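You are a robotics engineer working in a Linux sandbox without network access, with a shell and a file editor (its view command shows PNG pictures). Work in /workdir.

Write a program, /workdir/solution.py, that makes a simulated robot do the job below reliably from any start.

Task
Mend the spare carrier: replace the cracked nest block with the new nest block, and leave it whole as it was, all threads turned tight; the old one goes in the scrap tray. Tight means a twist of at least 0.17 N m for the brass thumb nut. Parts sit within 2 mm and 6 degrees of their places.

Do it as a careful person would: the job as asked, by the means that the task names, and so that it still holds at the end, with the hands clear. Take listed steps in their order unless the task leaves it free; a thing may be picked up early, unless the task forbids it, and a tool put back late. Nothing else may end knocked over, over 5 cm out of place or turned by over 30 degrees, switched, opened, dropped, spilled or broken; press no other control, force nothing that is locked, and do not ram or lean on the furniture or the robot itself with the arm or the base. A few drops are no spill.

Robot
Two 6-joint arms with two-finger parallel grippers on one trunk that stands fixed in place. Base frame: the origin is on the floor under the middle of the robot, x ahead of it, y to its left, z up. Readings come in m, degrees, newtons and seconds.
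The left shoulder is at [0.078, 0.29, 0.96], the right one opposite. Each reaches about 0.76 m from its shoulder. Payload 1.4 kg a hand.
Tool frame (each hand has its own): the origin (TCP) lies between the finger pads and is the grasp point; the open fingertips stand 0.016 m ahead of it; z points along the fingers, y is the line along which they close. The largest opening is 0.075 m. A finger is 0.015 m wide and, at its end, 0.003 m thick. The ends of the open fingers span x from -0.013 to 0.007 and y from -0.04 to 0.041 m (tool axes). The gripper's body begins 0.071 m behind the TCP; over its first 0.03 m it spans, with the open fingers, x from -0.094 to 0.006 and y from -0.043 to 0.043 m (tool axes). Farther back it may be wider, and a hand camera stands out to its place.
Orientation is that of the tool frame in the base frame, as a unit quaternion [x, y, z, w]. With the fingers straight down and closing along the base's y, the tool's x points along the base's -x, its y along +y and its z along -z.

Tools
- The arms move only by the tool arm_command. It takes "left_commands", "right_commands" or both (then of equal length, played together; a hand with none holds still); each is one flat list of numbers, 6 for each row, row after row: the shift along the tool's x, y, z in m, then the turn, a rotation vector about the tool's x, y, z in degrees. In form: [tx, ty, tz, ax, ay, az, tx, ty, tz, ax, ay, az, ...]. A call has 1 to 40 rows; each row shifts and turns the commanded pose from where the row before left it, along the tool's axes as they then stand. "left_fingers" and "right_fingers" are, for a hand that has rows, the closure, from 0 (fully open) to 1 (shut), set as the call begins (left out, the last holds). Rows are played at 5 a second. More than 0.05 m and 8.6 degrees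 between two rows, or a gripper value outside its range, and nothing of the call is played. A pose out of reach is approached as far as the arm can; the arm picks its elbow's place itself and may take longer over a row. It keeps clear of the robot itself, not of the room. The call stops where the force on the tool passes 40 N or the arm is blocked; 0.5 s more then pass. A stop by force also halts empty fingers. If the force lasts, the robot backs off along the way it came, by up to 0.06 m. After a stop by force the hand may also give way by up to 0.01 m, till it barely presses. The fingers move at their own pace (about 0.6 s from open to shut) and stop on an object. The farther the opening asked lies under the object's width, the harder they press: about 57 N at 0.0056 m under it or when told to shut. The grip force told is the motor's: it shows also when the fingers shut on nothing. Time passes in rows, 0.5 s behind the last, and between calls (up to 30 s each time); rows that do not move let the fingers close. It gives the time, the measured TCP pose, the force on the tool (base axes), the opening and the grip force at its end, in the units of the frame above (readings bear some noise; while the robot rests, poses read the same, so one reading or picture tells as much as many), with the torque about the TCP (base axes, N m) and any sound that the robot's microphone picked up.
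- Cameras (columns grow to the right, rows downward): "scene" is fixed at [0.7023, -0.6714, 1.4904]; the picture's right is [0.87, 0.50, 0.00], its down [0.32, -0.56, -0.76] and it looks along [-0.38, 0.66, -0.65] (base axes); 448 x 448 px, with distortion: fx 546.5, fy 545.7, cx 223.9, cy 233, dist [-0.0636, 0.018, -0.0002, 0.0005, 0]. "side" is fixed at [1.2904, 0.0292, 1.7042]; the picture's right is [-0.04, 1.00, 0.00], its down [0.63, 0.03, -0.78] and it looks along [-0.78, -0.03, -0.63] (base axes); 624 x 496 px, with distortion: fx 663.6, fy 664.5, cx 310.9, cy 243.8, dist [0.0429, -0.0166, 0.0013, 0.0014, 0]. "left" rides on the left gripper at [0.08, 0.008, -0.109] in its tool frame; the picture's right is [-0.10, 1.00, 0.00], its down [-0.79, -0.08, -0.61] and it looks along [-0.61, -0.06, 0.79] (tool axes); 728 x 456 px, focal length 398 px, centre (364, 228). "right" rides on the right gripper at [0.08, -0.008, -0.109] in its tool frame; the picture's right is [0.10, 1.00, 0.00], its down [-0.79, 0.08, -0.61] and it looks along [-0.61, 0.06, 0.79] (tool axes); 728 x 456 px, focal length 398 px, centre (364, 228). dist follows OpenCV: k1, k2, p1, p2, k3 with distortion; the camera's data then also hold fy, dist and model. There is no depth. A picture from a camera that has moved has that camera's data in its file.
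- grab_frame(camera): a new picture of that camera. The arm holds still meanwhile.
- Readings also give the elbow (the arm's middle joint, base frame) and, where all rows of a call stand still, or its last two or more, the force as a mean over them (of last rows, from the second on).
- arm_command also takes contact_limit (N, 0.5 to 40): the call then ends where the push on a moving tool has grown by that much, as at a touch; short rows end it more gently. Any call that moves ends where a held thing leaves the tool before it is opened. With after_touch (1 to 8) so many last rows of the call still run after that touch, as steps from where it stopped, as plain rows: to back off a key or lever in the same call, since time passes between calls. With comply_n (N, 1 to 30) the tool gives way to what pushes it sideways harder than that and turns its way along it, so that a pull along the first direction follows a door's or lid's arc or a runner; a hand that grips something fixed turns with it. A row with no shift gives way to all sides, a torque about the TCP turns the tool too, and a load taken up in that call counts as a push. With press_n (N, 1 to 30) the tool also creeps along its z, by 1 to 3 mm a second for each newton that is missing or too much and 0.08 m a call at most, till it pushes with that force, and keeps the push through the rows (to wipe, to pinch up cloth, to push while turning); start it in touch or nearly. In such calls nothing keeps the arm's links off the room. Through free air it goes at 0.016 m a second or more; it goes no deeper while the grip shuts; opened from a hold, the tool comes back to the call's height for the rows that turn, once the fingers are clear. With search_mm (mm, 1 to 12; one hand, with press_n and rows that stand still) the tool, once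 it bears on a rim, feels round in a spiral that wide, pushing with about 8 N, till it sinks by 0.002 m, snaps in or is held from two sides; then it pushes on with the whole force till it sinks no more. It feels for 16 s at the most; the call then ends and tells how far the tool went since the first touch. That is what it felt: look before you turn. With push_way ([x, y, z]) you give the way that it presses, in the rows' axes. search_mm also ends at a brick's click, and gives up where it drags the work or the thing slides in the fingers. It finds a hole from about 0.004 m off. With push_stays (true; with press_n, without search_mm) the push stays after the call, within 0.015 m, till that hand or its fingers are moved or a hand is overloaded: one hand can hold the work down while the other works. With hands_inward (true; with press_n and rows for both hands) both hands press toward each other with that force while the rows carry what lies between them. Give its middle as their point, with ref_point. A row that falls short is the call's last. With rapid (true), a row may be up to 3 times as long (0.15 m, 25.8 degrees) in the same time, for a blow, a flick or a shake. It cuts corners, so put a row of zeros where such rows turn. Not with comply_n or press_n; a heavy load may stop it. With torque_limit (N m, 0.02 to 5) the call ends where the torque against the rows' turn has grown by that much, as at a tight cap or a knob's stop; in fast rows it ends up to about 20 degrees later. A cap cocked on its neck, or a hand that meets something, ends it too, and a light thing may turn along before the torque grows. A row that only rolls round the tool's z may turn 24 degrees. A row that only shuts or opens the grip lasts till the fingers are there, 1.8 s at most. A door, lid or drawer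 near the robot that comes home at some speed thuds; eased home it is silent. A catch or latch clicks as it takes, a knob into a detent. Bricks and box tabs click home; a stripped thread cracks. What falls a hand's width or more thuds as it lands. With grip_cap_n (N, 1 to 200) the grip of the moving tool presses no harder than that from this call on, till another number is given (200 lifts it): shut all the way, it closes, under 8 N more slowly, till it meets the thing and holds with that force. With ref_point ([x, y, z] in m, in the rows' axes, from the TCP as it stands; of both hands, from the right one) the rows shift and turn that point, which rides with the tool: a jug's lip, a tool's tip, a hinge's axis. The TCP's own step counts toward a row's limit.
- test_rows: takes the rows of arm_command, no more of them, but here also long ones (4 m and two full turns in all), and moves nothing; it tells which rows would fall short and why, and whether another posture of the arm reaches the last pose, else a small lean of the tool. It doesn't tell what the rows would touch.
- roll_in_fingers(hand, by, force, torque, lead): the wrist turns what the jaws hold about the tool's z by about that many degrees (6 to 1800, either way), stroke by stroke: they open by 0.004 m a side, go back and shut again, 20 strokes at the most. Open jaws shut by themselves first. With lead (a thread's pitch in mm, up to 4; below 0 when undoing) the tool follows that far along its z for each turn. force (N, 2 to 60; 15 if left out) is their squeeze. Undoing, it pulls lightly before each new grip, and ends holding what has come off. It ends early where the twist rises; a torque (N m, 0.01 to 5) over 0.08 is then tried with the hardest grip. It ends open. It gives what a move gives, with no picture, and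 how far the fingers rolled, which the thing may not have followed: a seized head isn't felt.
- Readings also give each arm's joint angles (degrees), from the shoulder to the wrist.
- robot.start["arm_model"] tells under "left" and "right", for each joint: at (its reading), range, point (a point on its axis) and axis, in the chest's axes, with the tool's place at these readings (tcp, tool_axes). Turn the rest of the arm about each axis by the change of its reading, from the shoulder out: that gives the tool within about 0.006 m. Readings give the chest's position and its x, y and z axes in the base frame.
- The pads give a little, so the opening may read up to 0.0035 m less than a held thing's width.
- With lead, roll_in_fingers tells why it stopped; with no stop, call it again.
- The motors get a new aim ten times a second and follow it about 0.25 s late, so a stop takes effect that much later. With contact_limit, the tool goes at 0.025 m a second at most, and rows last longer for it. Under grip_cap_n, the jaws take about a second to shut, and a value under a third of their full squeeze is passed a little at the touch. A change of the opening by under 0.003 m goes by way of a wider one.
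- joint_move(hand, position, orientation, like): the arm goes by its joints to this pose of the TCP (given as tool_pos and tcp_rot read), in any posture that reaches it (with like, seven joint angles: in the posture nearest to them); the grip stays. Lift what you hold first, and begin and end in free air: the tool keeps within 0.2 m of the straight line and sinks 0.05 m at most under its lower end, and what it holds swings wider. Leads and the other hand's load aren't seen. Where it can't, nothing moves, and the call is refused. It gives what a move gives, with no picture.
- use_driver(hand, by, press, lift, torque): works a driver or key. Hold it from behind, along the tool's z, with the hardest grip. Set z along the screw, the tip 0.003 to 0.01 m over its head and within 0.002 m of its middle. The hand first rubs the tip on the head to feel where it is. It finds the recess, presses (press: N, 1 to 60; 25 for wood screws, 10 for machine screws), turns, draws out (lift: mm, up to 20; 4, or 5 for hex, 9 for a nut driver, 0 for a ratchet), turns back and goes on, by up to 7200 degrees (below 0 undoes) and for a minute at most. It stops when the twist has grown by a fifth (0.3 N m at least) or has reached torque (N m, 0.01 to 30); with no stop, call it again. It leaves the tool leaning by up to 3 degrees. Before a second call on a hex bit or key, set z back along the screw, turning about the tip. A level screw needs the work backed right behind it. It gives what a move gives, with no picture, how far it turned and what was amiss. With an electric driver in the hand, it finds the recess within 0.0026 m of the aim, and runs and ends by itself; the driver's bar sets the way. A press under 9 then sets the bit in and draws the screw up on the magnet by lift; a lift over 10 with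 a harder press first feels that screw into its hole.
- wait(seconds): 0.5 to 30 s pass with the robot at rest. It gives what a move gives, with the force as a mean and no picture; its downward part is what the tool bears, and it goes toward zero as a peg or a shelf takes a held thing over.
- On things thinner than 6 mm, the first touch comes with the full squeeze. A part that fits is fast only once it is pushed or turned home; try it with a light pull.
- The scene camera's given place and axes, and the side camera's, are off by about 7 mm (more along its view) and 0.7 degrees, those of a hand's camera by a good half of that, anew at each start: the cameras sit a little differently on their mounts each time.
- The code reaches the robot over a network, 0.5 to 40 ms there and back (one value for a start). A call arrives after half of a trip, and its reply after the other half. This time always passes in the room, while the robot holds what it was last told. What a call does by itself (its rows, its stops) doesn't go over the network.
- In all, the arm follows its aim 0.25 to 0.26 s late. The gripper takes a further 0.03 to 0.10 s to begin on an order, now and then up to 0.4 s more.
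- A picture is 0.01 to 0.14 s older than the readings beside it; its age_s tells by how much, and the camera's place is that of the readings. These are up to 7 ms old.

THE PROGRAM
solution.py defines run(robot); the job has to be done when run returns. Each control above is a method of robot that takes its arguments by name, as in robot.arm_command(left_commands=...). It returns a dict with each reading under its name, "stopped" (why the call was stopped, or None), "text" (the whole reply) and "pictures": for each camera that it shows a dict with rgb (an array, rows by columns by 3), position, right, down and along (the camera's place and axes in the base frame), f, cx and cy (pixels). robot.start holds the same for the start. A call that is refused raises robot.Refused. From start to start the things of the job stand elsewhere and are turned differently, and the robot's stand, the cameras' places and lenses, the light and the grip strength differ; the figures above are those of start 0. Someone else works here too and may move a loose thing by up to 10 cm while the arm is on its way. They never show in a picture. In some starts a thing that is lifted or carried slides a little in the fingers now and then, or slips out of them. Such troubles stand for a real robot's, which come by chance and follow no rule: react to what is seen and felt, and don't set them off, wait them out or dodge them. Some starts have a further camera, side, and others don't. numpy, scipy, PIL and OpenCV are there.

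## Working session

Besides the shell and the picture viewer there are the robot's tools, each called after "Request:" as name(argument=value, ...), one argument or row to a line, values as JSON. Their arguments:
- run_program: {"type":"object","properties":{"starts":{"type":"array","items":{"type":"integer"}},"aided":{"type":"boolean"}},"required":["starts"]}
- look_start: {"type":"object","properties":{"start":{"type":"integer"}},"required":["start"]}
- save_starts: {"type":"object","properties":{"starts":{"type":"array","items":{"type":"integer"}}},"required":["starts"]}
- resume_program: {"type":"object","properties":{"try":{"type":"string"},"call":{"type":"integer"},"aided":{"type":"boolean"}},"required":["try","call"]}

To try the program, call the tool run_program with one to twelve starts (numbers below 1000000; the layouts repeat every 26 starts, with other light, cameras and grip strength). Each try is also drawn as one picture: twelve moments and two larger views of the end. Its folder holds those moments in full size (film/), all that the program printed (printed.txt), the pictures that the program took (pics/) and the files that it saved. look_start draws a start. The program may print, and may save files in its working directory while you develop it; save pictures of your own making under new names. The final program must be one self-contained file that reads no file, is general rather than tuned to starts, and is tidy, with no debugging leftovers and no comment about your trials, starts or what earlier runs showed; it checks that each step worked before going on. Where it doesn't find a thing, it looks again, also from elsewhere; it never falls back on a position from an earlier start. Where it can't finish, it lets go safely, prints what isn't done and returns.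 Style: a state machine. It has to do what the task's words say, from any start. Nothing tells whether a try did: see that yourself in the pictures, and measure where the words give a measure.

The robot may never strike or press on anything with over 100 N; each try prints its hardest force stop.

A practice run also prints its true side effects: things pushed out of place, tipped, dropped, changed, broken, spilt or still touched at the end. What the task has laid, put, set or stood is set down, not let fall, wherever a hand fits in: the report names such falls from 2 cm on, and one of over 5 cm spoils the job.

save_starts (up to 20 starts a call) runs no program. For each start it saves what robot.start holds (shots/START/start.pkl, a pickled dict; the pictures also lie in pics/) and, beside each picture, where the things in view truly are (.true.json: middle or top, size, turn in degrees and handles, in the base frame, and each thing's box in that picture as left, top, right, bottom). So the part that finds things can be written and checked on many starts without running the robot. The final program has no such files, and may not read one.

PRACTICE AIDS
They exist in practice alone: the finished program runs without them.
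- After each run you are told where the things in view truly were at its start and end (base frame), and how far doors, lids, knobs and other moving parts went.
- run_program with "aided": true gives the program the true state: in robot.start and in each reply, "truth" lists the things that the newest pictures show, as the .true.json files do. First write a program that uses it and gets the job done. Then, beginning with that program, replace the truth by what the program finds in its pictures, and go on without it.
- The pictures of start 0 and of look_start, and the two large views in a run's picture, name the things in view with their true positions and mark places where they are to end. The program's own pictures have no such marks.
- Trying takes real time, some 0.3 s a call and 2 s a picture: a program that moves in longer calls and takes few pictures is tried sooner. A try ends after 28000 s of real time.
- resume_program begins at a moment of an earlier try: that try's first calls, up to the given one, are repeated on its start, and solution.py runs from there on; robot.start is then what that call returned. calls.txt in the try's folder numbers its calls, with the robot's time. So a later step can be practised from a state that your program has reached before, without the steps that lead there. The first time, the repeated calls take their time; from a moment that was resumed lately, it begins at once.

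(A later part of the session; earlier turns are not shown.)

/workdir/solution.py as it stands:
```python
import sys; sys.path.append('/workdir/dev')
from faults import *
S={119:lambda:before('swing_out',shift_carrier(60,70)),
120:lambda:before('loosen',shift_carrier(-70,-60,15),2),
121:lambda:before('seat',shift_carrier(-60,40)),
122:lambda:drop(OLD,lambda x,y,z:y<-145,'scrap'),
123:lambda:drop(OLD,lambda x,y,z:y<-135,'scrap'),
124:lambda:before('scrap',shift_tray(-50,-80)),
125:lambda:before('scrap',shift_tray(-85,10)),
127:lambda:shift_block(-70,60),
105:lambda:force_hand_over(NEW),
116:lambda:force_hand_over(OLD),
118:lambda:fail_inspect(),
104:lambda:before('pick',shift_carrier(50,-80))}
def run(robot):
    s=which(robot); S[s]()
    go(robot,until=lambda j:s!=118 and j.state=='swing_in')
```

```bash
cd /workdir && ls -la dev && wc -l dev/core.py dev/job.py && cat dev/build.py && cat dev/runner.py
```

```text
total 1492
drwxr-xr-x 3 agent agent   4096 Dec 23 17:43 .
drwxr-xr-x 7 agent agent   4096 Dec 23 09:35 ..
-rw-r--r-- 1 agent agent    457 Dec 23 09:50 X.pkl
drwxr-xr-x 2 agent agent   4096 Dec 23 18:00 __pycache__
-rw-r--r-- 1 agent agent   2097 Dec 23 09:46 ba.py
-rw-r--r-- 1 agent agent   2227 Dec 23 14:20 backlash.py
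-rw-r--r-- 1 agent agent    662 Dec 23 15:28 build.py
-rw-r--r-- 1 agent agent    619 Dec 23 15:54 carr.py
-rw-r--r-- 1 agent agent   1943 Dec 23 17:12 col.py
-rw-r--r-- 1 agent agent    374 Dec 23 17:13 col2.py
-rw-r--r-- 1 agent agent  36474 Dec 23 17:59 core.py
-rw-r--r-- 1 agent agent  33881 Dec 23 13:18 core_v1.py
-rw-r--r-- 1 agent agent  34822 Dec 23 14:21 core_v2.py
-rw-r--r-- 1 agent agent  35277 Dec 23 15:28 core_v3.py
-rw-r--r-- 1 agent agent  35836 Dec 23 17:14 core_v4.py
-rw-r--r-- 1 agent agent   1498 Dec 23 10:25 dbg.py
-rw-r--r-- 1 agent agent   6135 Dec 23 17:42 devrun.py
-rw-r--r-- 1 agent agent    196 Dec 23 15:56 ed.py
-rw-r--r-- 1 agent agent   1535 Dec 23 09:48 err1.py
-rw-r--r-- 1 agent agent   1156 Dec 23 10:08 err2.py
-rw-r--r-- 1 agent agent   2914 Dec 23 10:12 exp.py
-rw-r--r-- 1 agent agent   2894 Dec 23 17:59 faults.py
-rw-r--r-- 1 agent agent   1390 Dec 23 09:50 fing.py
-rw-r--r-- 1 agent agent   3762 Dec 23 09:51 fing2.py
-rw-r--r-- 1 agent agent   1503 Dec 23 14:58 fitE.py
-rw-r--r-- 1 agent agent   1341 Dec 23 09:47 geo1.py
-rw-r--r-- 1 agent agent   3016 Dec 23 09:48 geo2.py
-rw-r--r-- 1 agent agent    700 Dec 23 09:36 grid.py
-rw-r--r-- 1 agent agent  45811 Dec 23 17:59 job.py
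-rw-r--r-- 1 agent agent  39548 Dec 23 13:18 job_v1.py
-rw-r--r-- 1 agent agent  43181 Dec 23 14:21 job_v2.py
-rw-r--r-- 1 agent agent  43711 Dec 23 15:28 job_v3.py
-rw-r--r-- 1 agent agent  44341 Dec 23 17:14 job_v4.py
-rw-r--r-- 1 agent agent   1981 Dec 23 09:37 kin.py
-rw-r--r-- 1 agent agent   1138 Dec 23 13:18 lagfit.py
-rw-r--r-- 1 agent agent    869 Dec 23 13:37 lagfit2.py
-rw-r--r-- 1 agent agent    494 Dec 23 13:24 lagshow.py
-rw-r--r-- 1 agent agent    587 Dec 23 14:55 leads.py
-rw-r--r-- 1 agent agent   1113 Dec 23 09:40 lib.py
-rw-r--r-- 1 agent agent    535 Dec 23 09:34 lst.py
-rw-r--r-- 1 agent agent 900456 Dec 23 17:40 m.png
-rw-r--r-- 1 agent agent    577 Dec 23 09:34 mont.py
-rw-r--r-- 1 agent agent   1038 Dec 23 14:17 mountchk.py
-rw-r--r-- 1 agent agent    533 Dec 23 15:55 nuts.py
-rw-r--r-- 1 agent agent   1808 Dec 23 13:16 off.py
-rw-r--r-- 1 agent agent   1229 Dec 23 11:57 plan_test.py
-rw-r--r-- 1 agent agent   1194 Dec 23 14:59 plotoff.py
-rw-r--r-- 1 agent agent   4630 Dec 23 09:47 poses6.pkl
-rw-r--r-- 1 agent agent   4630 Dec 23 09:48 poses6b.pkl
-rw-r--r-- 1 agent agent    103 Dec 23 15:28 runner.py
-rw-r--r-- 1 agent agent   1431 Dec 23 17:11 scan.py
-rw-r--r-- 1 agent agent    419 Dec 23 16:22 sd.py
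-rw-r--r-- 1 agent agent    683 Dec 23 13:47 sends.py
-rw-r--r-- 1 agent agent    876 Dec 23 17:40 slides.py
-rw-r--r-- 1 agent agent   1243 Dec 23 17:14 spot.py
-rw-r--r-- 1 agent agent   1008 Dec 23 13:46 t.py
-rw-r--r-- 1 agent agent   1000 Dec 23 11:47 t2.py
-rw-r--r-- 1 agent agent   1104 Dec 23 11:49 t3.py
-rw-r--r-- 1 agent agent    763 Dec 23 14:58 tau.py
-rw-r--r-- 1 agent agent   5613 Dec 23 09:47 trk.py
  740 dev/core.py
  947 dev/job.py
 1687 total
core=open('/workdir/dev/core.py').read(); job=open('/workdir/dev/job.py').read().replace('from core import *\n','',1)
doc='''"""Mends the spare carrier: swaps its cracked nest block for the new one and clamps that down.

A state machine loosens each thumb nut and swings its strap aside, sets the cracked block down in the
scrap tray, seats the new block on the pins, swings the straps back and tightens the nuts by felt twist.
The things are found by fitting their outlines to the pictures; the carrier, as the hand cameras see
it, also puts right the errors of the arms' readings.
"""
'''
open('/workdir/solution.py','w').write(doc+core.rstrip('\n')+'\n'+job)
import sys; sys.path.append('/workdir/dev')
from devrun import *
def run(robot):
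    go(robot,tries=4)
```

```bash
cd /workdir && sed -n 1,520p dev/core.py
```

```text
from collections import Counter
from types import SimpleNamespace

import cv2
import numpy as np
from scipy.spatial.transform import Rotation

MM = 0.001
TABLE = 0.800
PLATE = TABLE + 0.022
inv = np.linalg.inv


class Trouble(Exception):
    """A step has not worked; the message says what was seen or felt."""


def first(found):
    return next((item for item in found if item is not None), None)


# ---------------------------------------------------------------- poses

def rotation(vector):
    return cv2.Rodrigues(np.asarray(vector, float))[0]


def rotation_vector(matrix):
    return Rotation.from_matrix(matrix).as_rotvec()


def frame(turn, place):
    pose = np.eye(4)
    pose[:3, :3], pose[:3, 3] = turn, place
    return pose


def at(x=0.0, y=0.0, z=0.0, yaw=0.0, pitch=0.0, roll=0.0):
    """A pose from millimetres and degrees."""
    turn = Rotation.from_euler('ZYX', [yaw, pitch, roll], degrees=True).as_matrix()
    return frame(turn, np.array([x, y, z], float) * MM)


def twist(step):
    """A pose from a shift and a rotation vector."""
    return frame(rotation(step[3:]), step[:3])


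def untwist(pose):
    return np.r_[pose[:3, 3], rotation_vector(pose[:3, :3])]


def nudged(pose, step):
    """The pose shifted and turned about its own origin, in the outer axes."""
    return frame(rotation(step[3:]) @ pose[:3, :3], pose[:3, 3] + step[:3])


def gap(pose, goal):
    """The step that nudges pose into goal."""
    return np.r_[goal[:3, 3] - pose[:3, 3], rotation_vector(goal[:3, :3] @ pose[:3, :3].T)]


def apply(pose, points):
    return np.asarray(points) @ pose[:3, :3].T + pose[:3, 3]


def offset(pose, origin):
    """Where a pose lies from another, in that one's axes: millimetres and degrees."""
    step = untwist(inv(origin) @ pose)
    return np.r_[step[:3] / MM, np.degrees(step[3:])]


def heading(pose):
    return np.degrees(np.arctan2(pose[1, 0], pose[0, 0]))


def tilt(pose):
    return np.degrees(np.arccos(min(pose[2, 2], 1.0)))


def wrap(angle, period=360.0):
    return (angle + period / 2) % period - period / 2


def spread(shift, lift, lean, yaw):
    """Standard deviations of a pose, from millimetres and degrees."""
    return np.r_[np.array([shift, shift, lift]) * MM, np.radians([lean, lean, yaw])]


# ---------------------------------------------------------------- outlines of the things

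class Outline:
    """Edge points of a thing, and the solids that hide what lies behind it (given in mm).

    A point may have a side that is the brighter, and a side from which alone it is an edge."""

    def __init__(self, parts=()):
        self.points, self.tangents, self.bright, self.facing = (np.zeros((0, 3)) for _ in range(4))
        self.boxes, self.discs, self.parts = [], [], list(parts)
        for shape, pose in parts:
            self.add(apply(pose, shape.points) / MM, *(v @ pose[:3, :3].T for v in (shape.tangents, shape.bright, shape.facing)))

    def add(self, points, tangents, bright, facing=(0, 0, 0)):
        self.points = np.vstack([self.points, points * MM])
        self.tangents = np.vstack([self.tangents, np.broadcast_to(tangents, points.shape)])
        self.bright = np.vstack([self.bright, np.broadcast_to(bright, points.shape)])
        self.facing = np.vstack([self.facing, np.broadcast_to(facing, points.shape)])

    def line(self, a, b, step=2.5, bright=(0, 0, 0), facing=(0, 0, 0)):
        a, b = np.array(a, float), np.array(b, float)
        length = np.linalg.norm(b - a)
        count = max(1, round(length / step))
        self.add(a + np.outer((np.arange(count) + 0.5) / count, b - a), (b - a) / length, bright, facing)

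    def rect(self, x0, x1, y0, y1, z, bright=0, step=2.5, facing=0):
        """bright and facing: 1 for the inside, -1 for the outside."""
        corners = np.array([(x0, y0, z), (x1, y0, z), (x1, y1, z), (x0, y1, z)], float)
        for a, b in zip(corners, np.roll(corners, 1, axis=0)):
            inward = np.sign(corners.mean(0) - (a + b) / 2) * (a == b) * (1, 1, 0)
            self.line(a, b, step, bright * inward, facing * inward)

    def posts(self, x, y, z0, z1):
        """The four upright edges of a box round the origin."""
        for corner in ((x, y), (x, -y), (-x, y), (-x, -y)):
            self.line((*corner, z0), (*corner, z1), step=2)

    def circle(self, x, y, z, radius, bright=0, count=16):
        angles = np.arange(count) * 2 * np.pi / count
        out = np.c_[np.cos(angles), np.sin(angles), np.zeros(count)]
        self.add(np.array([x, y, z]) + radius * out, np.cross([0, 0, 1], out), -bright * out)

    def box(self, x0, x1, y0, y1, z0, z1):
        self.boxes.append(np.sort(np.array([(x0, y0, z0), (x1, y1, z1)]) * MM, axis=0))

    def disc(self, x, y, z0, z1, radius):
        self.discs.append(np.array([x, y, z0, z1, radius]) * MM)

    def hides(self, points, eye, skin=0.0002):
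        rays = eye - points
        rays[np.abs(rays) < 1e-9] = 1e-9
        hidden = np.zeros(len(points), bool)
        for shape, pose in self.parts:
            hidden |= shape.hides(apply(inv(pose), points), apply(inv(pose), eye))
        for low, high in self.boxes:
            a, b = (low + skin - points) / rays, (high - skin - points) / rays
            hidden |= np.maximum(a, b).min(1) > np.minimum(a, b).max(1).clip(0)
        for x, y, z0, z1, radius in self.discs:
            aside = points[:, :2] - (x, y)
            square, mixed = (rays[:, :2] ** 2).sum(1), (aside * rays[:, :2]).sum(1)
            root = np.sqrt((mixed ** 2 - square * ((aside ** 2).sum(1) - (radius - skin) ** 2)).clip(0))
            a, b = (z0 + skin - points[:, 2]) / rays[:, 2], (z1 - skin - points[:, 2]) / rays[:, 2]
            enter = np.maximum((-mixed - root) / square, np.minimum(a, b)).clip(0)
            hidden |= np.minimum((-mixed + root) / square, np.maximum(a, b)) > enter
        return hidden


STUD = 52.0
STRAP_FOOT, STRAP_TOP, NUT_HEIGHT = 10.0, 22.0, 14.0
PINS = ((-12, 30), (12, -30))


def carrier_outline():
    """Origin: the middle of the plate's top; y runs along the straps; the label is at -x."""
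    shape = Outline()
    shape.rect(-79.7, 79.7, -79.7, 79.7, -1.2, -1, 4, facing=1)
    shape.rect(-79.7, 79.7, -79.7, 79.7, -15.2, -1, 4, facing=-1)
    shape.box(-79, 79, -79, 79, -15, -1.2)
    shape.rect(-70.6, -57.4, -32.15, 32.15, 0.1, 1)
    for end in (-1, 1):
        shape.box(-15, 15, 66 * end, 79 * end, 0, 10)
        for y in (66 * end, 79 * end):
            shape.line((-12, y, 10), (12, y, 10), 1.5)
        for side in (-1, 1):
            shape.circle(66 * side, 66 * end, 0.3, 6, 1, 20)
            shape.box(12 * side, 15 * side, 66 * end, 79 * end, 0, 14)
            shape.line((15 * side, 66 * end, 0), (15 * side, 79 * end, 0), 1.5, (-side, 0, 0))
            for x, facing in ((12, side), (15, -side)):
                shape.line((x * side, 66 * end, 14), (x * side, 79 * end, 14), 1.5, facing=(facing, 0, 0))
            for y in (66 * end, 79 * end):
                shape.line((15 * side, y, 0), (15 * side, y, 14), 1.5)
    return shape


def block_outline():
    """Origin: the middle of the block's foot; y runs along it."""
    shape = Outline()
    shape.rect(-20, 20, -37, 37, 0, 1)
    shape.box(-20, 20, -37, 37, 0, 10)
    shape.rect(-20, 20, -22, 22, 24)
    shape.box(-20, 20, -22, 22, 9, 24)
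    shape.rect(-15.9, 15.9, -21.9, 21.9, 28)
    shape.rect(-13.5, 13.5, -19.5, 19.5, 28)
    shape.rect(-7, 7, -12, 12, 24.1, -1, 2)
    shape.posts(20, 37, 0, 10)
    shape.posts(20, 22, 10, 24)
    for end, (x, y) in zip((1, -1), PINS):
        shape.line((-20, 37 * end, 10), (20, 37 * end, 10))
        shape.circle(x, y, 10, 3.3, -1, 12)
        shape.box(13.5 * end, 15.9 * end, -21.9, 21.9, 23, 28)
        shape.box(-15.9, 15.9, 19.5 * end, 21.9 * end, 23, 28)
        for side in (-1, 1):
            shape.line((20 * side, 22 * end, 10), (20 * side, 37 * end, 10))
    return shape


def strap_outline():
    """Origin: the middle of the strap's underside, on the stud; y runs along it."""
    shape = Outline()
    shape.rect(-10, 10, -26, 26, 12, 0, 1.5)
    shape.rect(-10, 10, -26, 26, 0.2, 0, 2.5)
    shape.posts(10, 26, 0, 12)
    shape.box(-10, 10, -26, 26, 0, 12)
    return shape


def nut_outline():
    """Origin: the middle of the nut's underside."""
    shape = Outline()
    shape.circle(0, 0, 13.3, 12, 0, 48)
    shape.circle(0, 0, 0.5, 12, 0, 48)
    shape.circle(0, 0, 14, 3.3, -1, 16)
    shape.disc(0, 0, 0, 13.3, 12)
    return shape


def tray_outline():
    """The scrap tray. Origin: the middle of its foot; y runs along it."""
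    shape = Outline()
    for side in (-1, 1):
        for inset, z in ((0, 31.5), (3, 31.5), (0, 1.5)):
            shape.line(((62 - inset) * side, -66, z), ((62 - inset) * side, 66, z), step=4)
            shape.line((-53, (75 - inset) * side, z), (53, (75 - inset) * side, z), step=4)
        shape.box(59 * side, 62 * side, -72, 72, 0, 31.5)
        shape.box(-59, 59, 72 * side, 75 * side, 0, 31.5)
    shape.box(-61, 61, -74, 74, 0, 4)
    return shape


CARRIER, BLOCK, STRAP, NUT, TRAY = carrier_outline(), block_outline(), strap_outline(), nut_outline(), tray_outline()
HUES = {'yellow': (36.5, 66), 'brown': (23.5, 36.5), 'orange': (10, 27)}
FINGERTIP = 14.5


def finger_corners(opening, side):
    """Tip (inner, outer), kink, shoulder, the tip's far corner, and the pad's far end, in tool axes."""
    corners = np.array([(6.1, -0.2, 15.2), (6.1, 2.73, 15.2), (6.39, 7.42, -12.08),
                        (6.13, 21.46, -45), (-8.22, -0.2, 13.5), (-45.9, 1.84, -30)])
    return (corners + (0, opening / 2, 0)) * (1, side, 1)


def finger_outline(opening):
    shape = Outline()
    for side in (-1, 1):
        corners = finger_corners(opening, side)
        for a, b, step in ((0, 1, 1), (1, 2, 2), (2, 3, 2.2), (0, 4, 3), (4, 5, 3)):
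            shape.line(corners[a], corners[b], step)
    return shape


# ---------------------------------------------------------------- pictures

PLAN_CELL = 2.0
PLAN = np.arange(0.1, 0.85, PLAN_CELL * MM), np.arange(-0.65, 0.65, PLAN_CELL * MM)
BENCH_TINT = np.array([1.05, 1.035, 0.915])


def balanced(rgb):
    """A picture without its camera's colour cast: its greys are given the tint of the bench."""
    pixels = rgb[::4, ::4].reshape(-1, 3).astype(float)
    pixels = pixels[(pixels.max(1) > 60) & (pixels.max(1) < 245)]
    tints, tint = pixels / pixels.mean(1, keepdims=True), BENCH_TINT
    for within in (0.25, 0.12):
        greys = tints[np.abs(tints - tint).max(1) < within]
        tint = np.median(greys, axis=0) if len(greys) > 100 else tint
    return (rgb * (BENCH_TINT / tint / 255)).astype(np.float32)


class View:
    """A picture with its camera's pose; outlines are searched for and fitted in it."""

    def __init__(self, picture):
        self.rgb = np.ascontiguousarray(picture['rgb'], np.uint8)
        axes = np.array([picture['right'], picture['down'], picture['along']]).T
        self.pose = frame(Rotation.from_matrix(axes).as_matrix(), picture['position'])
        self.focal = np.array([picture['f'], picture.get('fy', picture['f'])])
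        self.centre = np.array([picture['cx'], picture['cy']])
        if picture.get('dist') is not None:
            lens = np.array([[self.focal[0], 0, self.centre[0]], [0, self.focal[1], self.centre[1]], [0, 0, 1]])
            self.rgb = cv2.undistort(self.rgb, lens, np.array(picture['dist'], float))
        self.lab = cv2.GaussianBlur(cv2.cvtColor(self.rgb.astype(np.float32) / 255, cv2.COLOR_RGB2Lab), (0, 0), 0.7)
        self.free = np.zeros(self.rgb.shape[:2], np.uint8)
        self.free[3:-3, 3:-3] = 1
        self.edge_maps = {}

    def project(self, points):
        """Pixels of points that are given in the camera's axes."""
        return points[..., :2] / points[..., 2:].clip(0.01) * self.focal + self.centre

    def cells(self, pixels):
        rows, columns = self.free.shape
        whole = np.rint(pixels).astype(int)
        return whole[..., 1].clip(0, rows - 1), whole[..., 0].clip(0, columns - 1)

    def mask_fingers(self, mount, opening):
        cover = np.zeros_like(self.free)
        cover[380:] = 1
        for side in (-1, 1):
            corners = self.project(apply(inv(mount), finger_corners(opening, side) * MM))
            tip, outer, kink, shoulder, far, end = corners
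            polygon = [far, tip, outer, kink, shoulder, 3 * shoulder - 2 * kink, 3 * end - 2 * far]
            cv2.fillPoly(cover, [np.rint(polygon).astype(np.int32)], 1)
        self.free[cv2.dilate(cover, np.ones((9, 9), np.uint8)) > 0] = 0

    def colour(self, name):
        """For each pixel: 1 where it has the named colour."""
        hue, saturation, value = cv2.split(cv2.cvtColor(cv2.GaussianBlur(balanced(self.rgb), (0, 0), 0.7), cv2.COLOR_RGB2HSV))
        low, high = HUES[name]
        return ((hue > low) & (hue < high) & (value > 0.12) & (self.free > 0)) * ((saturation - 0.27) / 0.1).clip(0, 1)

    def share_of(self, name, pose, points, others=()):
        """The share of these points of a thing (mm) that show the named colour, hidden ones aside."""
        points = apply(pose, np.array(points) * MM)
        for solid, place in others:
            points = points[~solid.hides(apply(inv(place), points), apply(inv(place), self.pose[:3, 3]))]
        cells = self.cells(self.project(apply(inv(self.pose), points)))
        return float(self.colour(name)[cells].sum() / max(1, self.free[cells].sum()))

    def patches(self, name, height, area):
        """Places of patches of a colour on a level plane, those nearest to the area (square mm) first."""
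        grid = np.dstack([*np.meshgrid(*PLAN, indexing='ij'), np.full((len(PLAN[0]), len(PLAN[1])), height)])
        pixels = self.project(apply(inv(self.pose), grid)).clip(-9, 9999).astype(np.float32)
        plan = cv2.remap(self.colour(name).astype(np.float32), pixels, None, cv2.INTER_LINEAR)
        mask = cv2.morphologyEx((plan > 0.5).astype(np.uint8), cv2.MORPH_CLOSE, np.ones((3, 3)))
        mask = cv2.morphologyEx(mask, cv2.MORPH_OPEN, np.ones((3, 3)))
        found = []
        for contour in cv2.findContours(mask, cv2.RETR_EXTERNAL, cv2.CHAIN_APPROX_SIMPLE)[0]:
            misfit = abs(np.log((cv2.contourArea(cv2.convexHull(contour)) * PLAN_CELL ** 2 + 1) / area))
            if misfit < 1.4:
                column, row = cv2.minAreaRect(contour)[0]
                found.append((misfit, (PLAN[0][0] + row * PLAN_CELL * MM, PLAN[1][0] + column * PLAN_CELL * MM)))
        return [place for _, place in sorted(found)]

    def unhidden(self, shape, pose, others):
        clear = ((apply(inv(pose), self.pose[:3, 3]) - shape.points) * shape.facing).sum(1) >= 0
        for solid, place in [(shape, pose), *others]:
            back = inv(place)
            clear &= ~solid.hides(apply(back @ pose, shape.points), apply(back, self.pose[:3, 3]))
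        return clear

    def normals(self, shape, pose, chosen):
        """Pixels of the chosen edge points, their normals, and the side that should be the brighter."""
        local = inv(self.pose) @ pose
        points = shape.points[chosen]
        pixels = self.project(apply(local, points))
        along = self.project(apply(local, points + 1e-4 * shape.tangents[chosen])) - pixels
        normals = along[:, ::-1] * (-1, 1) / (np.linalg.norm(along, axis=1, keepdims=True) + 1e-12)
        brighter = self.project(apply(local, points + 1e-4 * shape.bright[chosen])) - pixels
        return pixels, normals, np.sign((brighter * normals).sum(1))

    def edges(self, blur):
        """For each of eight directions: how much of an edge lies across it near each pixel."""
        if blur not in self.edge_maps:
            dx, dy = cv2.Sobel(self.lab, -1, 1, 0) / 8, cv2.Sobel(self.lab, -1, 0, 1) / 8
            angles = np.arange(8) * np.pi / 8
            across = np.array([np.linalg.norm(dx * np.cos(a) + dy * np.sin(a), axis=2) for a in angles], np.float32)
            clean = (across - 1.5 * np.roll(across, 4, axis=0) - 0.2).clip(0)
            round_kernel = cv2.getStructuringElement(cv2.MORPH_ELLIPSE, (2 * blur - 1,) * 2)
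            maps = [cv2.GaussianBlur(cv2.dilate(e / (e + 1.5), round_kernel), (0, 0), 0.7 * blur) for e in clean]
            maps = np.array(maps)
            self.edge_maps[blur] = (maps - 0.6 * maps.mean(0) - 0.05) * self.free
        return self.edge_maps[blur]

    def search(self, shape, poses, reach=0.0, step=1.5, blur=2, others=(), keep=1):
        """The best matches among the poses, each also shifted by up to reach (mm) along its x and y."""
        line = np.arange(-int(reach / step), int(reach / step) + 1) * step * MM
        shifts = np.array([(x, y, 0) for x in line for y in line])
        maps, found = self.edges(blur), []
        sparse = np.arange(len(shape.points)) % (1 + len(shape.points) // 400) == 0
        for pose in poses:
            chosen = self.unhidden(shape, pose, others) & sparse
            normals = self.normals(shape, pose, chosen)[1]
            channel = np.rint(np.arctan2(normals[:, 1], normals[:, 0]) * 8 / np.pi).astype(int) % 8
            local = inv(self.pose) @ pose
            points = apply(local, shape.points[chosen])[None] + (shifts @ local[:3, :3].T)[:, None]
            scores = maps[(channel, *self.cells(self.project(points.astype(np.float32))))].sum(1)
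            found.append((scores.max(), pose @ frame(np.eye(3), shifts[scores.argmax()])))
        return [pose for _, pose in sorted(found, key=lambda item: -item[0])[:keep]]

    def nearest_edges(self, pixels, normals, brighter, radius):
        """How far along its normal each point's edge lies (pixels), and how distinct that edge is."""
        steps = np.arange(-radius - 1, radius + 1.01, 0.5)
        profile = 0
        for aside in (-1.5, 0, 1.5):
            grid = (pixels + aside * normals[:, ::-1] * (-1, 1))[:, None] + steps[:, None] * normals[:, None]
            profile = profile + cv2.remap(self.lab, grid.astype(np.float32), None, cv2.INTER_LINEAR) / 3
        change = profile[:, 2:] - profile[:, :-2]
        size = np.linalg.norm(change, axis=2) * (change[..., 0] * brighter[:, None] >= 0)
        before, middle, after, steps = size[:, :-2], size[:, 1:-1], size[:, 2:], steps[2:-2]
        strength = middle / (middle + 4) * ((middle >= before) & (middle > after) & (middle > 1))
        best = np.arange(len(size)), (strength * np.exp(-0.5 * (steps / (0.8 * radius)) ** 2)).argmax(1)
        bend = np.minimum(before[best] - 2 * middle[best] + after[best], -1e-6)
        return steps[best[1]] + (0.25 * (before[best] - after[best]) / bend).clip(-0.25, 0.25), strength[best]

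    def fit(self, shape, pose, sigma, radii=(6, 4, 3, 2, 2), others=(), prior=None):
        """Fits the outline to the picture's edges, held near the prior pose by sigma.

        Gives the pose, the share of the visible outline that lies on edges, and its number of points."""
        back = inv(pose if prior is None else prior)
        for radius in radii:
            chosen = self.unhidden(shape, pose, others)
            chosen &= self.free[self.cells(self.project(apply(inv(self.pose) @ pose, shape.points)))] > 0
            if chosen.sum() < 8:
                return pose, 0.0, 0
            pixels, normals, brighter = self.normals(shape, pose, chosen)
            offsets, weights = self.nearest_edges(pixels, normals, brighter, radius)
            targets, own = pixels + offsets[:, None] * normals, shape.points[chosen]
            for turn in range(6):
                local = inv(self.pose) @ pose
                points = apply(local, own)
                miss = ((targets - self.project(points)) * normals).sum(1)
                slope = np.c_[normals, -(normals * points[:, :2]).sum(1) / points[:, 2]]
                slope = (slope * self.focal[0] / points[:, 2:]) @ local[:3, :3]
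                slope = np.c_[slope, np.cross(own, slope)]
                trust = weights / (1 + (miss / max(0.6, 0.5 * radius * 0.7 ** turn)) ** 2) ** 2
                normal = slope.T @ (slope * trust[:, None]) + np.diag(sigma ** -2.0)
                pose = pose @ twist(np.linalg.solve(normal, slope.T @ (trust * miss) - untwist(back @ pose) / sigma ** 2))
        return pose, float(((np.abs(miss) < 0.9) & (weights > 0.25)).mean()), int(chosen.sum())

    def match(self, shape, poses, reach, sigma, others=()):
        """Searches and then fits; gives the best of the fits."""
        scale = self.focal[0] * MM / np.linalg.norm(poses[0][:3, 3] - self.pose[:3, 3])
        step = 2.0 if reach > 10 else 1.0
        blur = int(np.clip(round(0.6 * step * scale), 1, 3))
        starts = self.search(shape, poses, reach, step, blur, others, keep=3)
        radii = (3 * blur + 1, 2 * blur + 1, blur + 1, 2, 2)
        return max((self.fit(shape, start, sigma, radii, others) for start in starts), key=lambda fit: fit[1] * fit[2] ** 0.5)


def level(place, height, yaw=0.0):
    """An upright pose at a place on the bench (m)."""
    return frame(at(yaw=yaw)[:3, :3], (place[0], place[1], height))


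def levelled(pose, height):
    return level(pose[:2, 3], height, heading(pose))


# ---------------------------------------------------------------- an arm

class Chain:
    """The kinematics of the six moving joints."""
    JOINTS = [0, 1, 3, 4, 5, 6]

    def __init__(self, start, hand):
        model, chest = start['arm_model'][hand], frame(np.array(start['chest axes']).T, start['chest position'])
        self.zero = np.radians(model['at'])[self.JOINTS]
        self.limits = np.radians(model['range'])[self.JOINTS]
        self.limits[5] *= 0.95
        self.points = apply(chest, model['point'])[self.JOINTS]
        axes = (np.array(model['axis']) @ chest[:3, :3].T)[self.JOINTS]
        self.axes = axes / np.linalg.norm(axes, axis=1, keepdims=True)
        tool = chest @ frame(np.array(model['tool_axes']).T, model['tcp'])
        self.tool = frame(Rotation.from_matrix(tool[:3, :3]).as_matrix(), tool[:3, 3])

    def forward(self, joints):
        """The tool's pose and its Jacobian."""
        moved, points, axes = np.eye(4), np.zeros((6, 3)), np.zeros((6, 3))
        for i, (point, axis) in enumerate(zip(self.points, self.axes)):
            points[i], axes[i] = apply(moved, point), moved[:3, :3] @ axis
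            turn = rotation(axis * (joints[i] - self.zero[i]))
            moved = moved @ frame(turn, point - turn @ point)
        pose = moved @ self.tool
        return pose, np.vstack([np.cross(axes, pose[:3, 3] - points).T, axes.T])

    def spare(self, joints):
        """The least angle (degrees) between a joint and its limit."""
        return np.degrees(np.minimum(joints - self.limits[:, 0], self.limits[:, 1] - joints).min())

    def solve(self, goal, joints):
        for _ in range(40):
            pose, jacobian = self.forward(joints)
            miss = gap(pose, goal)
            if np.abs(miss).max() < 1e-5:
                return joints
            step = np.linalg.solve(jacobian.T @ jacobian + 1e-5 * np.eye(6), jacobian.T @ miss)
            joints = joints + step * min(1, 0.3 / np.abs(step).max())
        return None


class Arm:
    """Moves a hand to true poses: allows for the joints' friction and for the error of their readings."""
    FRICTION = np.radians([0.48, 3.1, 0.8, 0.68, 0.7, 0.65])  # the shoulder's is for a metre of reach
    PLAY = np.radians([0.16, 0, 0, 0, 0, 0])
    SAG = np.radians([0, -0.2, -0.15, 0, 0, 0])
    SMALLEST = np.radians([0.08, 0.7, 0.2, 0.12, 0.12, 0.4])
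    STRAIGHTEST = 35.0
    JOINT_ERROR = np.radians([1.2, 1.2, 1.2, 1.5, 1.5, 2.0])
    LOOSE_ERROR = spread(2.5, 2.5, 0.4, 0.4)

    def __init__(self, robot, hand):
        self.robot, self.hand = robot, hand
        self.chain = Chain(robot.start, hand)
        self.joints, self.sticking = np.zeros(6), np.zeros((2, 6))
        self.errors = np.zeros(15)
        self.doubt = np.diag(np.r_[self.JOINT_ERROR, self.LOOSE_ERROR, np.ones(3)] ** 2)
        self.note(robot.start)
        self.command, self.last_look = self.read, self.joints
        self.mount = inv(self.read) @ View(robot.start['pictures'][hand]).pose
        self.nominal_mount, self.mount_share, self.astray = self.mount, 0.0, True
        self.calibrate(robot.start['pictures'][hand])

    def note(self, reply):
        self.reply = reply
        self.note_pose(frame(Rotation.from_quat(reply[self.hand + '_tcp_rot']).as_matrix(), reply[self.hand + '_tool_pos']))
        self.opening = reply[self.hand + '_opening'] / MM
        self.gripping = reply[self.hand + '_finger_force'] > 5
        self.moment = np.array(reply[self.hand + '_moment'])

    def note_pose(self, read):
        rough = np.radians(self.reply[self.hand + '_joint angles'])[Chain.JOINTS]
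```

```bash
cd /workdir && sed -n 520,740p dev/core.py
```

```text
        rough = np.radians(self.reply[self.hand + '_joint angles'])[Chain.JOINTS]
        self.read, self.motors = read, first((self.chain.solve(read, rough), rough))
        self.come_from(self.joints)

    def come_from(self, joints):
        """Within its play, a joint stays behind its motor on the side that it came from."""
        self.joints = np.clip(joints, self.motors - self.PLAY, self.motors + self.PLAY)

    def correction(self, joints):
        return self.chain.forward(joints)[1] @ self.errors[:6] + self.errors[6:12]

    @property
    def pose(self):
        return nudged(self.chain.forward(self.joints)[0], self.correction(self.joints))

    def joints_for(self, goal, near):
        """The joint readings at which the tool truly stands at the goal, or None."""
        for _ in range(2):
            near = self.chain.solve(nudged(goal, -self.correction(near)), near)
            if near is None:
                break
        return near

    def learn(self, carrier, seen, moved):
        """Kalman update of the reading errors from the carrier as seen; gives the carrier's level pose."""
        keep = np.exp(-np.linalg.norm((self.joints - self.last_look) * (1, 1, 1, 1, 1, 0.3)) / 2 - 0.02)
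        self.last_look = self.joints
        before = self.pose
        in_tool = inv(before) @ seen
        fade = np.r_[np.ones(6), np.full(6, keep), np.ones(3)]
        noise = np.r_[np.zeros(6), self.LOOSE_ERROR ** 2 * (1 - keep ** 2), np.ones(3) if moved else spread(0.3, 0, 0, 0.1)[[0, 1, 5]] ** 2]
        self.errors[12:] = 0
        self.errors, self.doubt = self.errors * fade, self.doubt * np.outer(fade, fade) + np.diag(noise)
        gain = None
        for _ in range(3):
            tool = self.pose
            seen = tool @ in_tool
            placed = nudged(carrier, np.r_[self.errors[12:14], 0, 0, 0, self.errors[14]])
            if gain is None:
                lever = np.eye(6)
                lever[:3, 3:] = np.cross(np.eye(3), seen[:3, 3] - tool[:3, 3]).T
                slope = np.c_[lever @ self.chain.forward(self.joints)[1], lever, -np.eye(6)[:, [0, 1, 5]]]
                total = slope @ self.doubt @ slope.T + np.diag(spread(0.1, 0.2, 0.15, 0.1) ** 2)
                gain, prior = self.doubt @ slope.T @ inv(total), self.errors
                self.doubt = self.doubt - gain @ slope @ self.doubt
            self.errors = prior + gain @ (gap(seen, placed) + slope @ (self.errors - prior))
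        return nudged(carrier, np.r_[self.errors[12:14], 0, 0, 0, self.errors[14]])

    def look(self):
        picture = self.robot.grab_frame(camera=self.hand)['pictures'][self.hand]
        if self.mount_share < 0.85 and self.opening > 70:
            self.calibrate(picture)
        view = View(picture)
        self.note_pose(view.pose @ inv(self.nominal_mount))
        view.pose = self.pose @ self.mount
        view.mask_fingers(self.mount, self.opening)
        return view

    def calibrate(self, picture):
        """Finds where the camera truly sits on the hand, from the outline of the fingers."""
        view = View(picture)
        view.pose = np.eye(4)
        shape = Outline([(finger_outline(self.opening), inv(self.nominal_mount))])
        starts = view.search(shape, [at(z=z) for z in np.arange(-15, 15.1, 1.5)], 9, 0.6, 1, keep=3)
        for start in starts:
            shift, share, _ = view.fit(shape, start, spread(3, 5, 0.3, 0.3), (4, 3, 2, 2), prior=np.eye(4))
            if share > self.mount_share:
                self.mount, self.mount_share = self.nominal_mount @ inv(shift), share

    def posture(self, goal):
        """The joints for a pose, with the elbow up and the wrist unflipped, or None."""
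        side, (x, y) = (1 if self.hand == 'left' else -1), goal[:2, 3] - self.chain.points[0, :2]
        swivel = np.arctan2(-side * y, x)
        roll = np.radians(wrap(side * (heading(goal) - 180) + np.degrees(swivel)))
        joints = self.joints_for(goal, np.array([swivel, 0.6, 1.3, 0.9, 1.57, np.clip(roll, -2, 2)]))
        return joints if joints is not None and self.chain.spare(joints) > 0 else None

    def room(self, *goals):
        """The least angle (degrees) that a joint has to spare at any of these poses."""
        least = 90.0
        for goal in goals:
            joints = self.posture(goal)
            if joints is None:
                return -90.0
            least = min(least, self.chain.spare(joints), np.degrees(joints[2]) - self.STRAIGHTEST)
        return least

    def send(self, commands, **options):
        """Plays one row for each commanded pose. Rows are rounded here, so that the command stays known exactly."""
        rows, last = [], self.command
        for command in commands:
            whole, origin = gap(last, command), last
            size = max(np.linalg.norm(whole[:3]) / 0.045, np.linalg.norm(whole[3:]) / np.radians(8.3))
            parts = int(size / (3 if options.get('rapid') else 1)) + 1
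            for part in range(parts):
                step = untwist(inv(last) @ nudged(origin, whole * (part + 1) / parts))
                shift, turn = step[:3].round(4), np.degrees(step[3:]).round(1)
                last = last @ twist(np.r_[shift, np.radians(turn)])
                rows.append((np.r_[shift, turn], last))
        for begin in range(0, len(rows), 40):
            batch = rows[begin:begin + 40]
            options[self.hand + '_commands'] = [float(value) for row, _ in batch for value in row]
            self.note(self.robot.arm_command(**options))
            self.command = batch[-1][1]
            if self.reply['stopped'] or 'out of reach' in self.reply['text']:
                self.command, self.astray = self.read, True
                raise Trouble('the %s arm stopped short: %s' % (self.hand, self.reply['stopped'] or 'out of reach'))

    def anchor(self):
        """Tells the arm, in free air, an absolute pose, so that its command is known exactly."""
        goal = self.read
        self.note(self.robot.joint_move(
            hand=self.hand, position=goal[:3, 3].tolist(), like=list(self.reply[self.hand + '_joint angles']),
            orientation=Rotation.from_matrix(goal[:3, :3]).as_quat().tolist()))
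        self.command, self.astray = goal, False

    def lead(self):
        """How far the commanded joints are ahead of the read ones."""
        commanded = self.chain.solve(self.command, self.joints)
        return np.zeros(6) if commanded is None else commanded - self.joints

    def friction(self, joints):
        reach = np.linalg.norm(self.chain.forward(joints)[0][:2, 3] - self.chain.points[0, :2])
        return self.FRICTION * (1, reach, 1, 1, 1, 1)

    def lag(self, joints):
        """The lead at which each joint moves backward (first row) and forward (second row)."""
        return (self.sticking + [[-1], [1]]) * self.friction(joints) + self.SAG

    def follow(self, path, rest=1, **options):
        """Plays a path of joint readings, each joint's command leading by its friction."""
        joints, lead, commands = self.joints, self.lead(), []
        for after in path:
            lead = np.clip(lead + 4 * (after - joints), *self.lag(after))
            joints = after
            commands.append(self.chain.forward(joints + lead)[0])
        self.send(commands + commands[-1:] * rest, **options)
        if len(path) > 4:
            self.come_from(path[-4])

    def move(self, *goals, pace=20.0, swing=7.5, **options):
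        """Goes straight through the goals, by at most pace (mm) and swing (degrees) a row."""
        path, last = [self.joints], self.pose
        for goal in goals:
            whole = gap(last, goal)
            parts = int(max(np.linalg.norm(whole[:3]) / MM / pace, np.degrees(np.linalg.norm(whole[3:])) / swing)) + 1
            for part in range(parts):
                path.append(self.joints_for(nudged(last, whole * (part + 1) / parts), path[-1]))
                if path[-1] is None:
                    raise Trouble('a pose is out of reach of the %s arm' % self.hand)
            last = goal
        self.follow(path[1:], rapid=swing > 8, **options)

    def raised(self, joints, height):
        """The joints with the shoulder lifted, where need be, till the tool is at that height."""
        joints = joints.copy()
        for _ in range(2):
            pose, jacobian = self.chain.forward(joints)
            joints[1] += max(0, height - pose[2, 3] - self.correction(joints)[2]) / min(jacobian[2, 1], -0.15)
        return joints

    def travel(self, goal):
        """Goes by the joints from one place in free air to another, in an arch."""
        target, start = self.posture(goal), self.pose
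        if target is None:
            raise Trouble('a pose is out of reach of the %s arm' % self.hand)
        distance = np.linalg.norm(goal[:3, 3] - start[:3, 3])
        parts = int(max(distance / 0.04, np.abs(target - self.joints).max() / np.radians(12), 2)) + 1
        path = []
        for share in np.arange(1, parts + 1) / parts:
            arch = min(0.04, 0.3 * distance) * min(1, 4 * share, 4 * (1 - share))
            height = start[2, 3] + share * (goal[2, 3] - start[2, 3]) + arch
            path.append(self.raised(self.joints + share * (target - self.joints), height))
        self.follow(path, rest=2, rapid=True)

    def miss(self, goal):
        return gap(self.pose, goal)

    def settle(self, goal, across=1.0, along=1.5, tries=6, axis=(0, 0, 1)):
        """Works the tool to the goal, to within so many mm across and along an axis.

        Only those joints are moved that have far enough to go; how hard they stick is learnt on the way."""
        weights = np.array([1, 1, 0.7, 0.04, 0.04, 0.06])
        self.sticking *= 0.8
        for _ in range(tries):
            miss = self.miss(goal)
            if np.linalg.norm(np.cross(miss[:3], axis)) < across * MM and abs(miss[:3] @ axis) < along * MM \
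                    and np.linalg.norm(miss[3:]) < np.radians(1.5 * across):
                return
            before, jacobian = self.joints, self.chain.forward(self.joints)[1] * weights[:, None]
            used = np.ones(6, bool)
            while True:
                step = np.zeros(6)
                step[used] = np.linalg.lstsq(jacobian[:, used], miss * weights, rcond=None)[0]
                worth = np.where(used, np.abs(step) / self.SMALLEST, np.inf)
                if worth.min() >= 1 or used.sum() == 1:
                    break
                used[worth.argmin()] = False
            way, lag, friction = ((step > 0).astype(int), np.arange(6)), self.lag(before), self.friction(before)
            rest = np.clip(self.lead(), lag.mean(0) - friction / 2, lag.mean(0) + friction / 2)
            self.send([self.chain.forward(before + np.where(used, step + lag[way], rest))[0]])
            self.sticking[way] += used * 0.5 * np.clip(before + step - self.joints, -0.008, 0.008) / friction
            self.sticking = self.sticking.clip(-1, 1)

    def jaws(self, opening, force=200.0):
        """Sets the fingers to an opening (mm), pressing with at most that force; a wound-up arm is eased first."""
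        if np.linalg.norm(gap(self.read, self.command)[3:]) > np.radians(2.3):
            self.send([self.chain.forward(self.joints + 0.55 * np.clip(self.lead(), *self.lag(self.joints)))[0]])
        closure = float(np.clip(1 - opening / 75.0, 0, 1))
        self.send([self.command], grip_cap_n=force, **{self.hand + '_fingers': closure})


def lifted(pose, height):
    return nudged(pose, [0, 0, height * MM, 0, 0, 0])


def grip_pose(x, y, z, yaw, pitch=0.0, roll=0.0):
    """The tool with the middle of its fingertips at a point (mm), fingers down, the camera toward -x at yaw 0.

    With a pitch the fingers point away from the camera's side."""
    return at(x, y, z, yaw, -pitch, roll) @ at(pitch=180) @ at(1.0, 0, -FINGERTIP)
```

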